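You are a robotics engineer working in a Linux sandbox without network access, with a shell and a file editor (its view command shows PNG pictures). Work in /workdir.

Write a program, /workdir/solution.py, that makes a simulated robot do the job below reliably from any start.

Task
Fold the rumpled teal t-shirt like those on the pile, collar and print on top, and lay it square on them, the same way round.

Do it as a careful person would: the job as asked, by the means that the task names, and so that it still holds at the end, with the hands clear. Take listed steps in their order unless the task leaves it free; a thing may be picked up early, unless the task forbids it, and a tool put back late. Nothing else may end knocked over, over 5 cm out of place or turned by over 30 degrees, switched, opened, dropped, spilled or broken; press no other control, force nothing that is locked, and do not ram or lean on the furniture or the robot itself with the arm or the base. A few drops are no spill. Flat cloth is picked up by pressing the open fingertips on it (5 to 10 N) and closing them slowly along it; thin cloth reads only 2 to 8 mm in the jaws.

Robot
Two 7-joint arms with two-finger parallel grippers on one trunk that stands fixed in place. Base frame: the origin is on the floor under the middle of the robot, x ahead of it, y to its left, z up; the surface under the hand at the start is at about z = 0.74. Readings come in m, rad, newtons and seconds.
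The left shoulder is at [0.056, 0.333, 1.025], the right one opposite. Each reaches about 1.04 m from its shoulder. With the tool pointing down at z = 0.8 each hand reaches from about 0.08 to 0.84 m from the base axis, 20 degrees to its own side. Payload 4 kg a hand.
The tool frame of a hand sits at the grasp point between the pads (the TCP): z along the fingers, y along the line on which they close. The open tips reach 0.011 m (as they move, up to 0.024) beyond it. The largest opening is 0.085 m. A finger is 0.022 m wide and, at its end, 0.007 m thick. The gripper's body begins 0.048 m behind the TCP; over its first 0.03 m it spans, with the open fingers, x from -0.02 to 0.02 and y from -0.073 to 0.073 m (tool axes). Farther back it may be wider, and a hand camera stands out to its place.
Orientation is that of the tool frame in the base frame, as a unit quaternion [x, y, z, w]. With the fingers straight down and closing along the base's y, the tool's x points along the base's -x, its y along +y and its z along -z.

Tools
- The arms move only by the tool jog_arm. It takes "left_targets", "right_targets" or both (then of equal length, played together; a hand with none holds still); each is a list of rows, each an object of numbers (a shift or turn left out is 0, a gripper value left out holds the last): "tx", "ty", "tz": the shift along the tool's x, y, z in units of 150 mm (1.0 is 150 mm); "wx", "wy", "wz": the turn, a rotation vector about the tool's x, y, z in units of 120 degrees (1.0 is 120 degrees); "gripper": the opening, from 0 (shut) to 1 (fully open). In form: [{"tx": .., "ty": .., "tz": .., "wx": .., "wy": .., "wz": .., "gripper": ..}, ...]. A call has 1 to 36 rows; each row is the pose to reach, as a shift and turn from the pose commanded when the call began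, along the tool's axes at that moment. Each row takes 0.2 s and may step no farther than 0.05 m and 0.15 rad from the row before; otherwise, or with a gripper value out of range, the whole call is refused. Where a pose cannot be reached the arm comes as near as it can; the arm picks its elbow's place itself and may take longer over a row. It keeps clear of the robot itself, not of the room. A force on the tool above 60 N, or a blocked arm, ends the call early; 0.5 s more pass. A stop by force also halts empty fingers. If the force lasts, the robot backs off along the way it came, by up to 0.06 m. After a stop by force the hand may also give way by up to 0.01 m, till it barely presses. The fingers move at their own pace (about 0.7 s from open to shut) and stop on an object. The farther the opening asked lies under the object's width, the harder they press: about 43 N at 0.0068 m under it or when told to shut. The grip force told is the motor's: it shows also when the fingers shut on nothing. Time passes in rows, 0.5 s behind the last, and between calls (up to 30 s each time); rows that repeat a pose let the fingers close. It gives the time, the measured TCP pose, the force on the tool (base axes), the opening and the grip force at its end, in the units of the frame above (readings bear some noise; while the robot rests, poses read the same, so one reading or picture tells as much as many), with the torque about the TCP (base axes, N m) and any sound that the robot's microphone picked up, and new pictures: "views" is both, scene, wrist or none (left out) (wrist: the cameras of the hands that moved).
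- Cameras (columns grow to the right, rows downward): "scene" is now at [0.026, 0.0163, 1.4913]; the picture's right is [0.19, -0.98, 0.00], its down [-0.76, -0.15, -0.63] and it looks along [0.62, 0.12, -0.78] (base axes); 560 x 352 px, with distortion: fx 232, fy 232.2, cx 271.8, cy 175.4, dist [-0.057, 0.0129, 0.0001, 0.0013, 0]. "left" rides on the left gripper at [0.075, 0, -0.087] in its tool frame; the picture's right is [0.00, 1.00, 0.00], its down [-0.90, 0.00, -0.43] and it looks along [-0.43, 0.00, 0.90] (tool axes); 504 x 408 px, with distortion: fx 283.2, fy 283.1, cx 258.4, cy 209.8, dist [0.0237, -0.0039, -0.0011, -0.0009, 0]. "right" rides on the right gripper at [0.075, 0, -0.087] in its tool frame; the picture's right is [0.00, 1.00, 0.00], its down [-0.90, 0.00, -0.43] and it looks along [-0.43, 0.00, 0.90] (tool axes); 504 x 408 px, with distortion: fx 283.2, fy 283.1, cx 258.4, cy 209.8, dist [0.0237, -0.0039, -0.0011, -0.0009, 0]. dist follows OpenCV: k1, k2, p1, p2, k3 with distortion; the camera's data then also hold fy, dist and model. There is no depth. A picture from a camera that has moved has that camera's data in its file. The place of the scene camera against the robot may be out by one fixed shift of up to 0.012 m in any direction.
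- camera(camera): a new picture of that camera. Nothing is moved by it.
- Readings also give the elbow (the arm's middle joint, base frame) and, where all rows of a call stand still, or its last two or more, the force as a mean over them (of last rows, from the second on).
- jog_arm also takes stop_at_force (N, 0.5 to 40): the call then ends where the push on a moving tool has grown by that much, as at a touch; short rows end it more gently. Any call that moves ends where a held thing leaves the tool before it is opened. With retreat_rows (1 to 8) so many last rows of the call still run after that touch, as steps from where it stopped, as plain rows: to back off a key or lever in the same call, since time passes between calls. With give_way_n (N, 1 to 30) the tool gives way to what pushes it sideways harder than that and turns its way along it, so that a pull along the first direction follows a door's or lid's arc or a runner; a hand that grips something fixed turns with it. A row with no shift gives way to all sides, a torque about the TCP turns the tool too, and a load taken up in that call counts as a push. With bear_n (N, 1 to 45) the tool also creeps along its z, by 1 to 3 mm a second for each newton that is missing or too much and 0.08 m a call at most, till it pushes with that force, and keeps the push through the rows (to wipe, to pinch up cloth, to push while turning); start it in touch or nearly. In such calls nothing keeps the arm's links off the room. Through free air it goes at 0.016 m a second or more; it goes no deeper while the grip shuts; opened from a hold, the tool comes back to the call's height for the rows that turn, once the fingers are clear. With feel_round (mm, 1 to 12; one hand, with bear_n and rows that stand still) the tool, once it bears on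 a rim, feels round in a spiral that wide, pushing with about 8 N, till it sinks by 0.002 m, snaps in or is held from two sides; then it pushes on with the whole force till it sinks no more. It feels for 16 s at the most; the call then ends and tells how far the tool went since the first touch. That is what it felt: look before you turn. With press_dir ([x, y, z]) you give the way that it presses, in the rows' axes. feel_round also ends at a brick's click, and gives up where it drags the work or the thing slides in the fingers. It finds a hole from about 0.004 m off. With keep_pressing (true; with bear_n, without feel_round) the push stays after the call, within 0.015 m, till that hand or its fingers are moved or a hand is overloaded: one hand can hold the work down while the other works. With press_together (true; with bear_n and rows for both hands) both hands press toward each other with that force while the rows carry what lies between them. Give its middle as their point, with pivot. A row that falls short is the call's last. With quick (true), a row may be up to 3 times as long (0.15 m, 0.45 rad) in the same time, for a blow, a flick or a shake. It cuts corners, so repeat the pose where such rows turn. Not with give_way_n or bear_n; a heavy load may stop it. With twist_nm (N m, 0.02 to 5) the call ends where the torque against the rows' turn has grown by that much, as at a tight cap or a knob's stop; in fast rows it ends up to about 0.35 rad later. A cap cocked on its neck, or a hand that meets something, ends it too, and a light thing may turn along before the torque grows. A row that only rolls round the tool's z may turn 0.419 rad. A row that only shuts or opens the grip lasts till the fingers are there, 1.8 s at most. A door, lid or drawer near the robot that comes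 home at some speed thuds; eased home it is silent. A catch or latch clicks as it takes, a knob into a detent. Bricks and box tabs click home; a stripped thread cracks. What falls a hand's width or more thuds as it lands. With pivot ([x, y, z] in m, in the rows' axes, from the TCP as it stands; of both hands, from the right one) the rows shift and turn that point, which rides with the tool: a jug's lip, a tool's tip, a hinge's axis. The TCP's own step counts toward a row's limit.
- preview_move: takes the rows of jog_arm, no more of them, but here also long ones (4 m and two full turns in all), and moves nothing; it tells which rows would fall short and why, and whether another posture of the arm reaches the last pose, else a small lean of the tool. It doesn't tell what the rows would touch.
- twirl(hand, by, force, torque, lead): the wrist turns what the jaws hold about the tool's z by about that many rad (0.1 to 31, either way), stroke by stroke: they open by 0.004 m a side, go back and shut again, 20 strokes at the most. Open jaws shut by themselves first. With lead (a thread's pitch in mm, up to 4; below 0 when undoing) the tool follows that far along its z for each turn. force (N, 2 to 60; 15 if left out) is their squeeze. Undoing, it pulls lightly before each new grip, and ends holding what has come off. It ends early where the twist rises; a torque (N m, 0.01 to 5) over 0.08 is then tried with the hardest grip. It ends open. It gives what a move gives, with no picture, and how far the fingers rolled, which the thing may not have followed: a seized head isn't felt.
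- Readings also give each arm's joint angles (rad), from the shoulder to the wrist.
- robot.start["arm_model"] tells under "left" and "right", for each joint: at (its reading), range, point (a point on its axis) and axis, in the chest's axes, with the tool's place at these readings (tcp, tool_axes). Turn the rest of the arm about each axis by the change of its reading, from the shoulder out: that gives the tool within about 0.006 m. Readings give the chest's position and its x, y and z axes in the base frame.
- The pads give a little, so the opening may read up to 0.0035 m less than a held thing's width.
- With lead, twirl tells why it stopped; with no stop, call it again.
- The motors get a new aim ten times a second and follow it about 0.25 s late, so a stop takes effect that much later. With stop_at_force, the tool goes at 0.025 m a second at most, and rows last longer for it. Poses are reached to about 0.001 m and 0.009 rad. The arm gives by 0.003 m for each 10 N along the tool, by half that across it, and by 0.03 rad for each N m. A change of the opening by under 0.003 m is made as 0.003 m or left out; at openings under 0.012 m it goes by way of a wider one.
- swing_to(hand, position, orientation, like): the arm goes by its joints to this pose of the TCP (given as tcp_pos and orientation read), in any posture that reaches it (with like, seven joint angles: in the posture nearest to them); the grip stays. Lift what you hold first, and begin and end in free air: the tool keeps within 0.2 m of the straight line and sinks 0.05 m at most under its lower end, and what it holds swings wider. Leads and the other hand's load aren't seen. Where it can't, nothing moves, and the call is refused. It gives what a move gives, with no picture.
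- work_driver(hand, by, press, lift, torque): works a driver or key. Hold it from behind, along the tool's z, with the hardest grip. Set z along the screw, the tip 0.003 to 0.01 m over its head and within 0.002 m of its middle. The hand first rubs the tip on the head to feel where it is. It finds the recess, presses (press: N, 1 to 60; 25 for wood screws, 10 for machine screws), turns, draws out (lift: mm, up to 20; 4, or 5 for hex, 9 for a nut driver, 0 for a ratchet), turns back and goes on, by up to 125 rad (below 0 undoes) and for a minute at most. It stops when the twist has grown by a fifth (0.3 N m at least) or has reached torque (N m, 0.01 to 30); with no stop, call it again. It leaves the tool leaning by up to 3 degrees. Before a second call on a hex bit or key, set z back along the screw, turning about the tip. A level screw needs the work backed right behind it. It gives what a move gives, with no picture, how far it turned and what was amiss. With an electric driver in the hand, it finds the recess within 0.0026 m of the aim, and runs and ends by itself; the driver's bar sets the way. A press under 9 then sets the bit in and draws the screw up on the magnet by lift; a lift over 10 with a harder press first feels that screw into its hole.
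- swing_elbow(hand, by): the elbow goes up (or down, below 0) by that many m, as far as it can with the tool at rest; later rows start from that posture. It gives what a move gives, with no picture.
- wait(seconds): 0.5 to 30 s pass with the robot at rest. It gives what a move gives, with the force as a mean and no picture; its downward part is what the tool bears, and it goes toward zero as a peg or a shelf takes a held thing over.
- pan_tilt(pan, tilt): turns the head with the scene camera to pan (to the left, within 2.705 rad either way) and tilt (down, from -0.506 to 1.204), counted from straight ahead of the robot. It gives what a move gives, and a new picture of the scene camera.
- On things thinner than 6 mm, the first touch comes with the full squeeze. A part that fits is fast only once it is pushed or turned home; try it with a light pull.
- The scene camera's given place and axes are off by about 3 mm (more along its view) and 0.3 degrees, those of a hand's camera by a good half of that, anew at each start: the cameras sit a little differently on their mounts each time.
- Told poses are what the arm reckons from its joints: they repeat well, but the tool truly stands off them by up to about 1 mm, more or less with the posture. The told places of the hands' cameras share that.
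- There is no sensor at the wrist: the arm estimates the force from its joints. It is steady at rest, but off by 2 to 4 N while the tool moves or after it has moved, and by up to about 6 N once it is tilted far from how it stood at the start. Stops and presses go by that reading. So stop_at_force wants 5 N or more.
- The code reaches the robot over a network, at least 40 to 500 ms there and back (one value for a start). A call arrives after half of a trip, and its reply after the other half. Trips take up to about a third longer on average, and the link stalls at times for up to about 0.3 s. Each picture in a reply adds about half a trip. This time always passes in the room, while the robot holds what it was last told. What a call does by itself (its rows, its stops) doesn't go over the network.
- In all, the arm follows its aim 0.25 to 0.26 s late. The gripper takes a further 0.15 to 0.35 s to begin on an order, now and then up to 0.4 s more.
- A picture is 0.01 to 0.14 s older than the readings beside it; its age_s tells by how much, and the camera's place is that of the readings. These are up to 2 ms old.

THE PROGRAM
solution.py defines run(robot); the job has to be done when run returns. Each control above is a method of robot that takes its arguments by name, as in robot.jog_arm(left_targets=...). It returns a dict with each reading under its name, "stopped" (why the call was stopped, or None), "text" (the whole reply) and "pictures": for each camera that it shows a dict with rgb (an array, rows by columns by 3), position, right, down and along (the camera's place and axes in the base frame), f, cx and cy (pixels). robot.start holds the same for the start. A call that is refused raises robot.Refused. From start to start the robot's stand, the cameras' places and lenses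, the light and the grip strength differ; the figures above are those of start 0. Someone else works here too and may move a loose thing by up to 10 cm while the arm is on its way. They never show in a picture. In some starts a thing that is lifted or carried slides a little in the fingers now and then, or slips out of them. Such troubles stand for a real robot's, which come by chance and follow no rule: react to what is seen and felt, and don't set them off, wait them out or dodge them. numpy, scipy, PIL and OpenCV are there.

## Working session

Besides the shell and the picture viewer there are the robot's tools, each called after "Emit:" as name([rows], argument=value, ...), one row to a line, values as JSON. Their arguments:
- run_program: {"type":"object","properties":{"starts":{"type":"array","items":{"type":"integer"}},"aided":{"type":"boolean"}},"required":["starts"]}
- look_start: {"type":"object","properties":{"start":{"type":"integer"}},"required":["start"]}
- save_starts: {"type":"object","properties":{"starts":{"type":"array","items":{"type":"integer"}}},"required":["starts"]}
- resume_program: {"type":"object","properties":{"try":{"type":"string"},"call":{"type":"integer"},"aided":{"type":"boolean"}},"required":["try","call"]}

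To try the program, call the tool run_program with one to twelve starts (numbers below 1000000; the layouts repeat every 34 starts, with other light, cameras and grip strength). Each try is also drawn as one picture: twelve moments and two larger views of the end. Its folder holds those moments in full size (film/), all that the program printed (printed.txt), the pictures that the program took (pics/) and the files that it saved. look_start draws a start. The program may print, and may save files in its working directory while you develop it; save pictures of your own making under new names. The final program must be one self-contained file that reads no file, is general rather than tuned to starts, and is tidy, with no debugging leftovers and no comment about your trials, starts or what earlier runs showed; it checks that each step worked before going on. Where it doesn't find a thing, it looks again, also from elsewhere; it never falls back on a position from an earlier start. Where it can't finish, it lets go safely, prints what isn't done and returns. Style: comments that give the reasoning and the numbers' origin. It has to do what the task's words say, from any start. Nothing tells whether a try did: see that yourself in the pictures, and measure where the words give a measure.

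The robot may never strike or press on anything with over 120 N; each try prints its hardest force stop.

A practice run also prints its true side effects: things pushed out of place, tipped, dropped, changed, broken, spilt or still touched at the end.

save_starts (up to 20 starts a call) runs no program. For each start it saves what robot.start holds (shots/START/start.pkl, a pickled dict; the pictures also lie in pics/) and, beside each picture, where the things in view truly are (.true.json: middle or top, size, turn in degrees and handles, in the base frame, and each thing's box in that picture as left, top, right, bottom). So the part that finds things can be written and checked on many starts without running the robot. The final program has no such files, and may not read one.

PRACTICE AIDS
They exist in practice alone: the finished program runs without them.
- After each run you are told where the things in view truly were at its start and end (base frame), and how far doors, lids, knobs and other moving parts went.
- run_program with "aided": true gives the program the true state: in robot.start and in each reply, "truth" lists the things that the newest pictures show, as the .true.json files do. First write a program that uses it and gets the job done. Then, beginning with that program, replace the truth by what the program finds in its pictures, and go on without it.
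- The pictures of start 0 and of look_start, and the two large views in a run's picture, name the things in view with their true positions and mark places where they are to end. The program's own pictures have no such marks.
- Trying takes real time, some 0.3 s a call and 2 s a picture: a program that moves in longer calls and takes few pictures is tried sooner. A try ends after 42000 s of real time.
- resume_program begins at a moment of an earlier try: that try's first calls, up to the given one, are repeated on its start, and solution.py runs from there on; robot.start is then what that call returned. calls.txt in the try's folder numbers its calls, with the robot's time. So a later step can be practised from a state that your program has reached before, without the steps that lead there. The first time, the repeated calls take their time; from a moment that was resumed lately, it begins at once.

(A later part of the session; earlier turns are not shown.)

View /workdir/dev/m0.png

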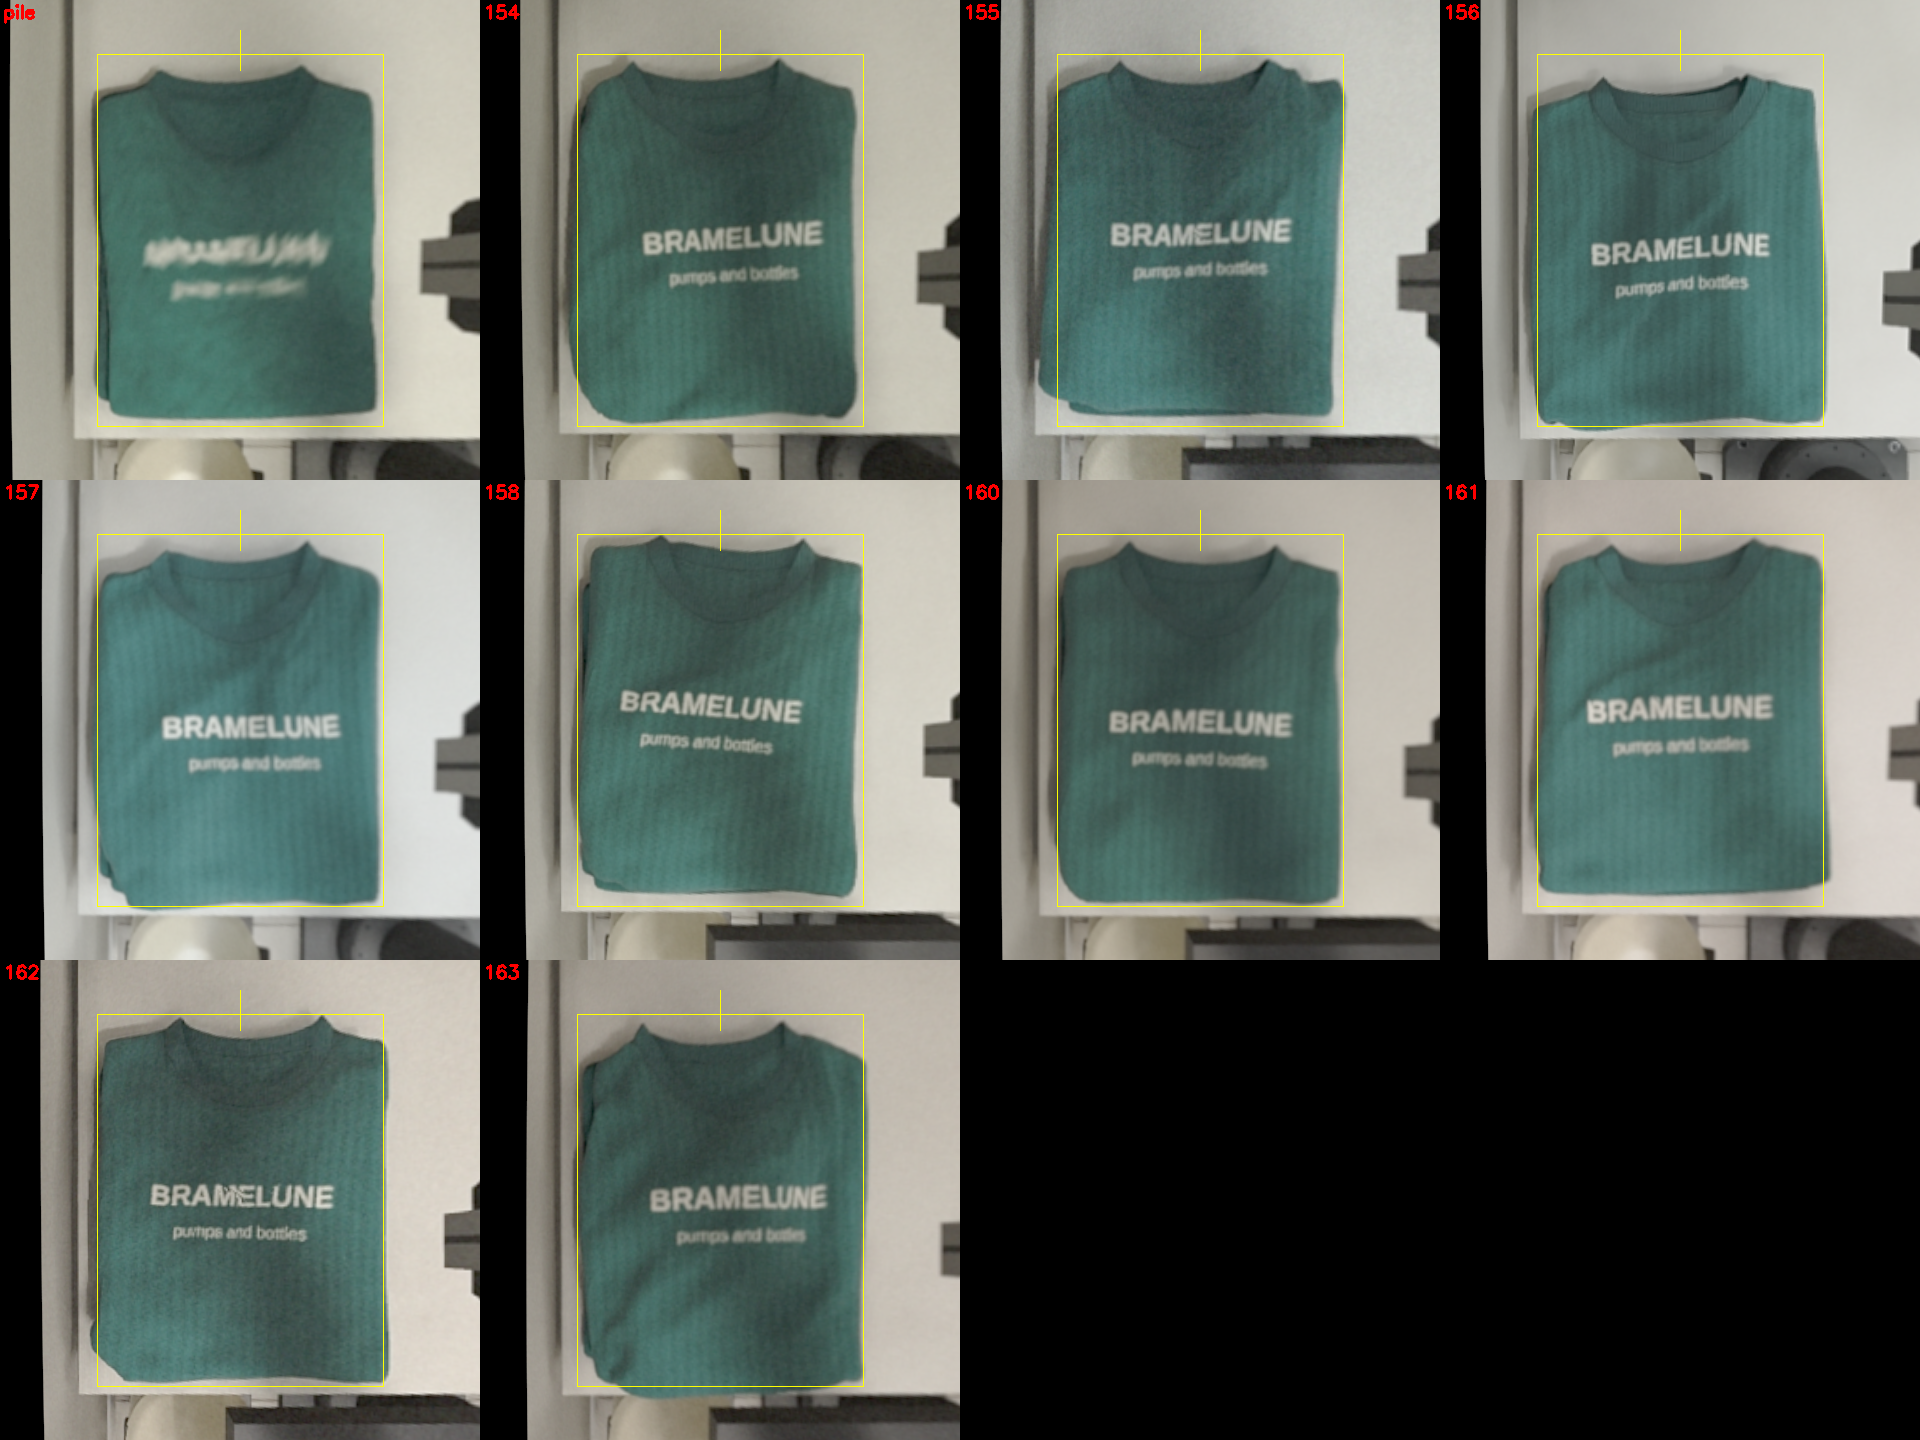

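View /workdir/dev/m1.png

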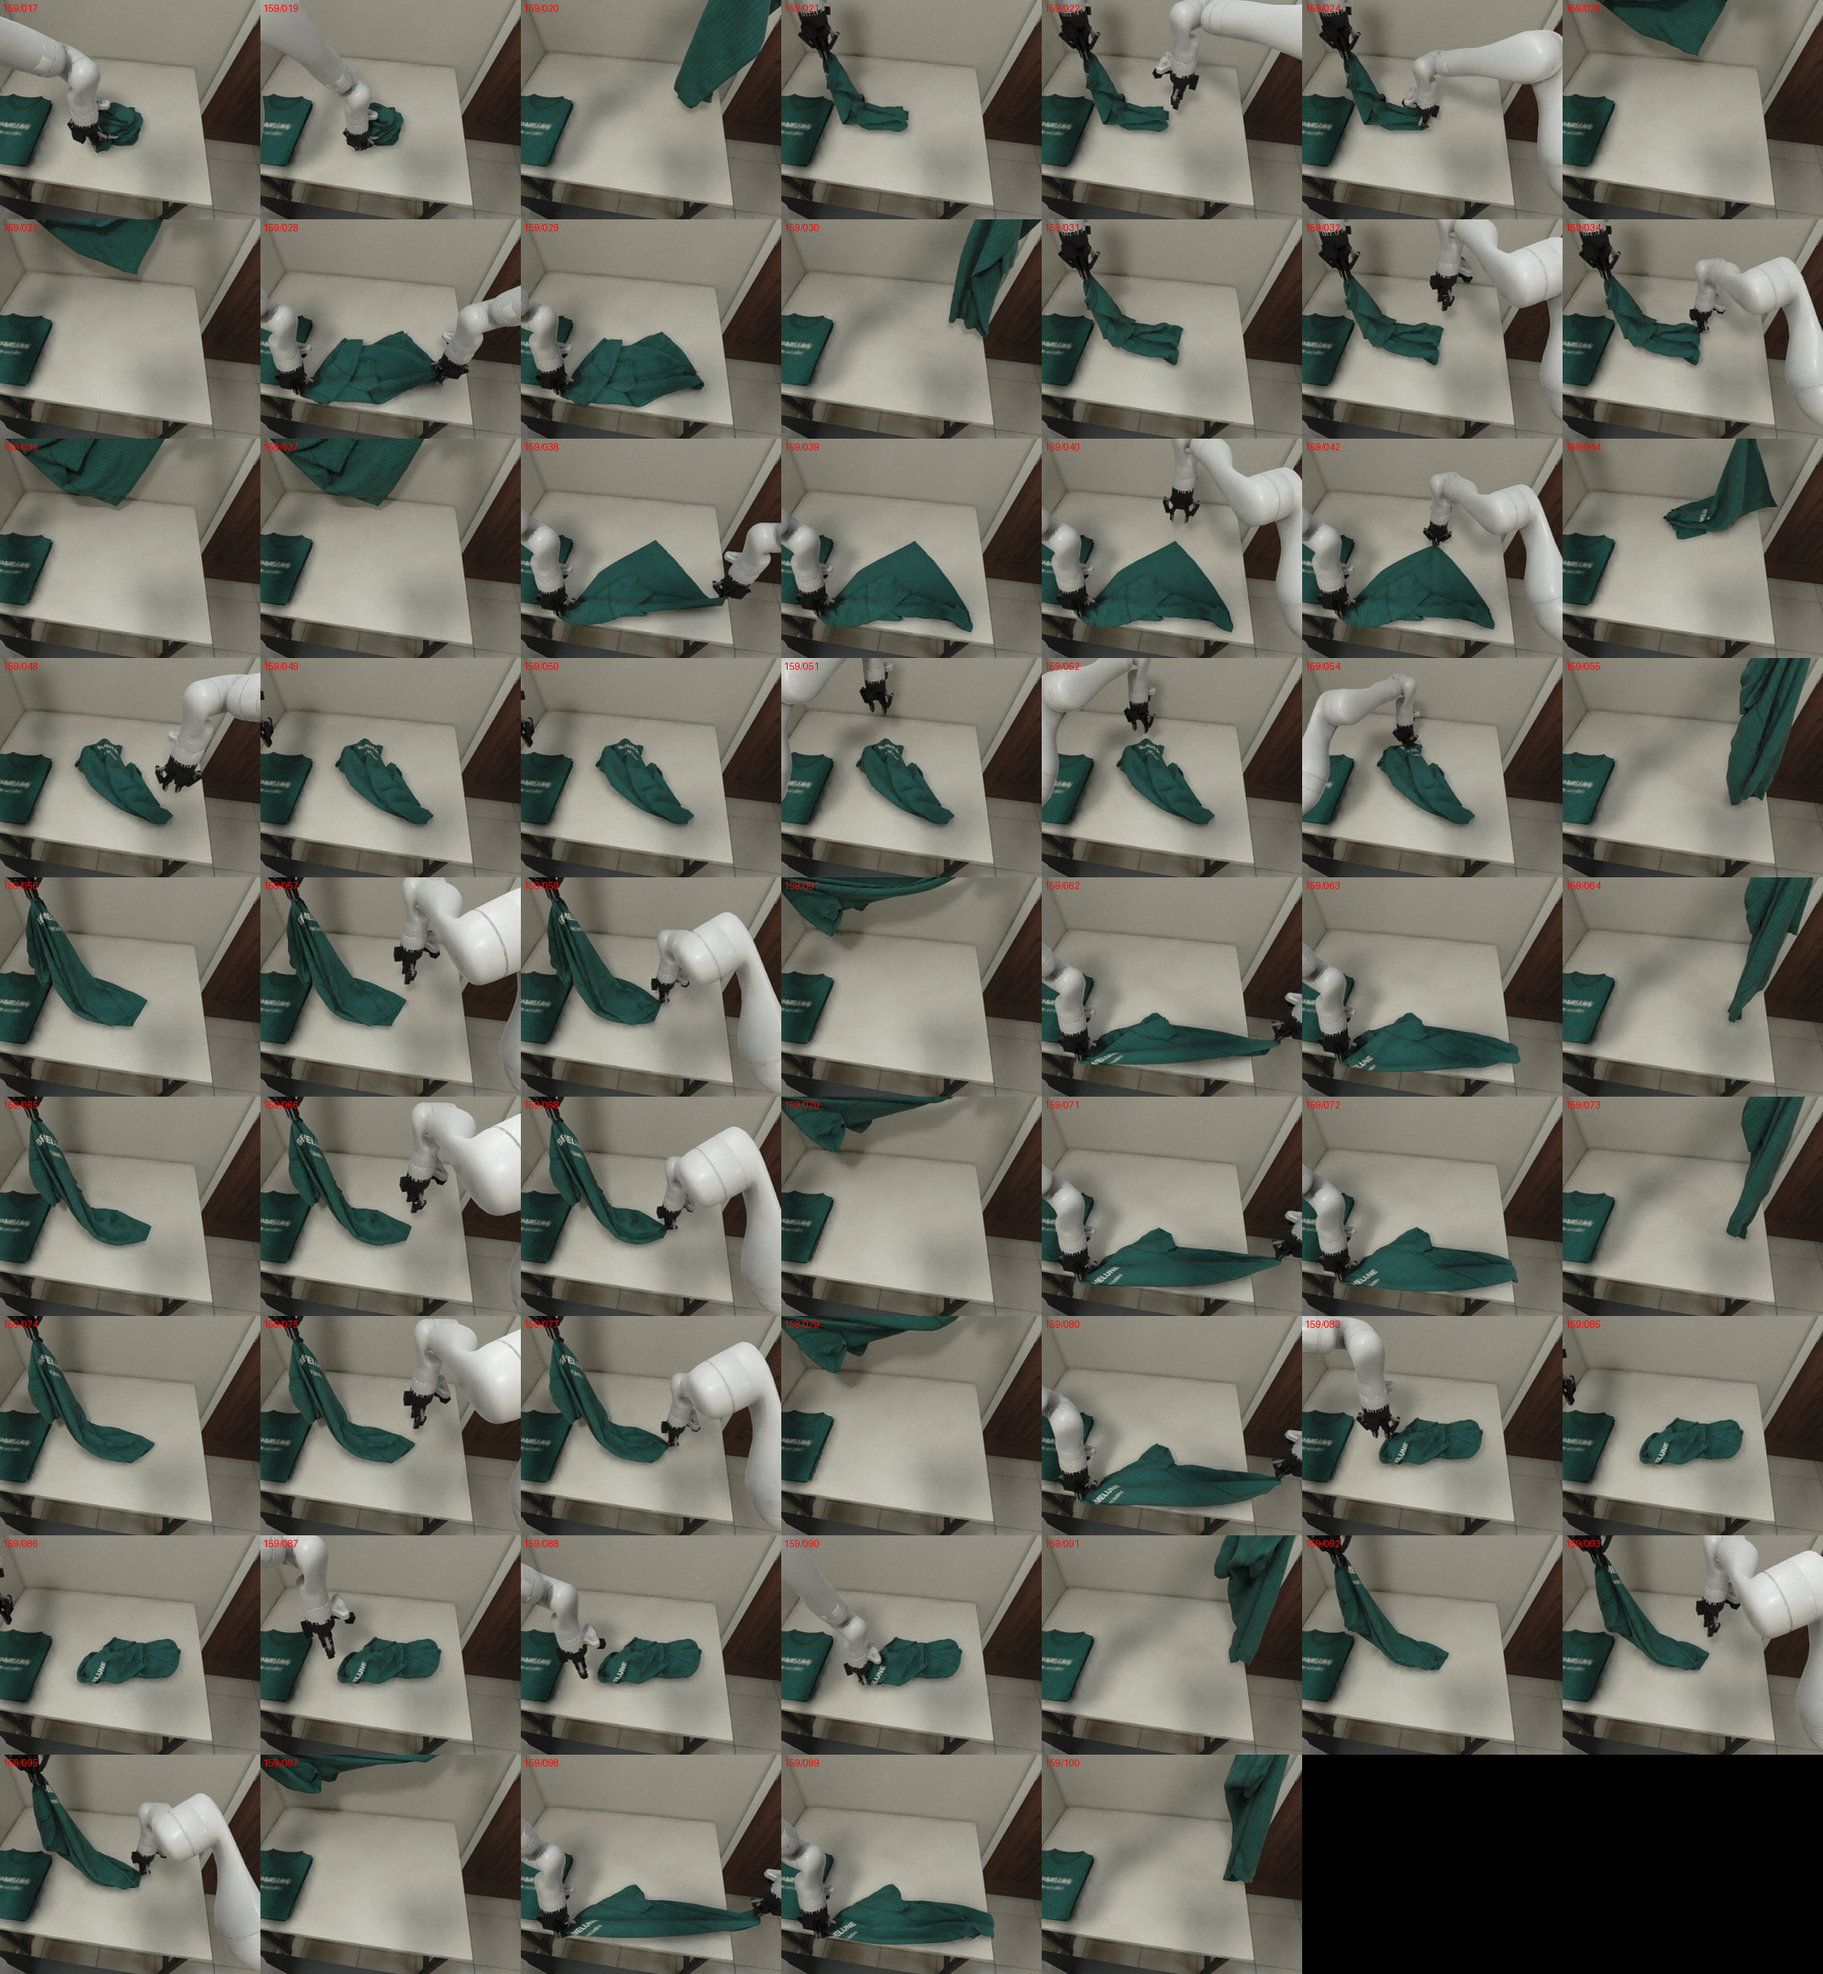

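```bash
cd /workdir; cat dev/core.py dev/work.py | cmp - solution.py && echo same; python3 -m py_compile solution.py && echo ok; wc -l solution.py; grep -n "PATIENCE" solution.py; grep -n -i -E "open\(|truth|imwrite|\.save\(|pickle|start [0-9]|trial|debug" solution.py
```

```text
same
ok
1185 solution.py
542:PATIENCE = 500                # s, the time of two rounds; after it no new round is begun
1120:        return self.arms.read["clock"] - self.robot.start["clock"] > PATIENCE
```

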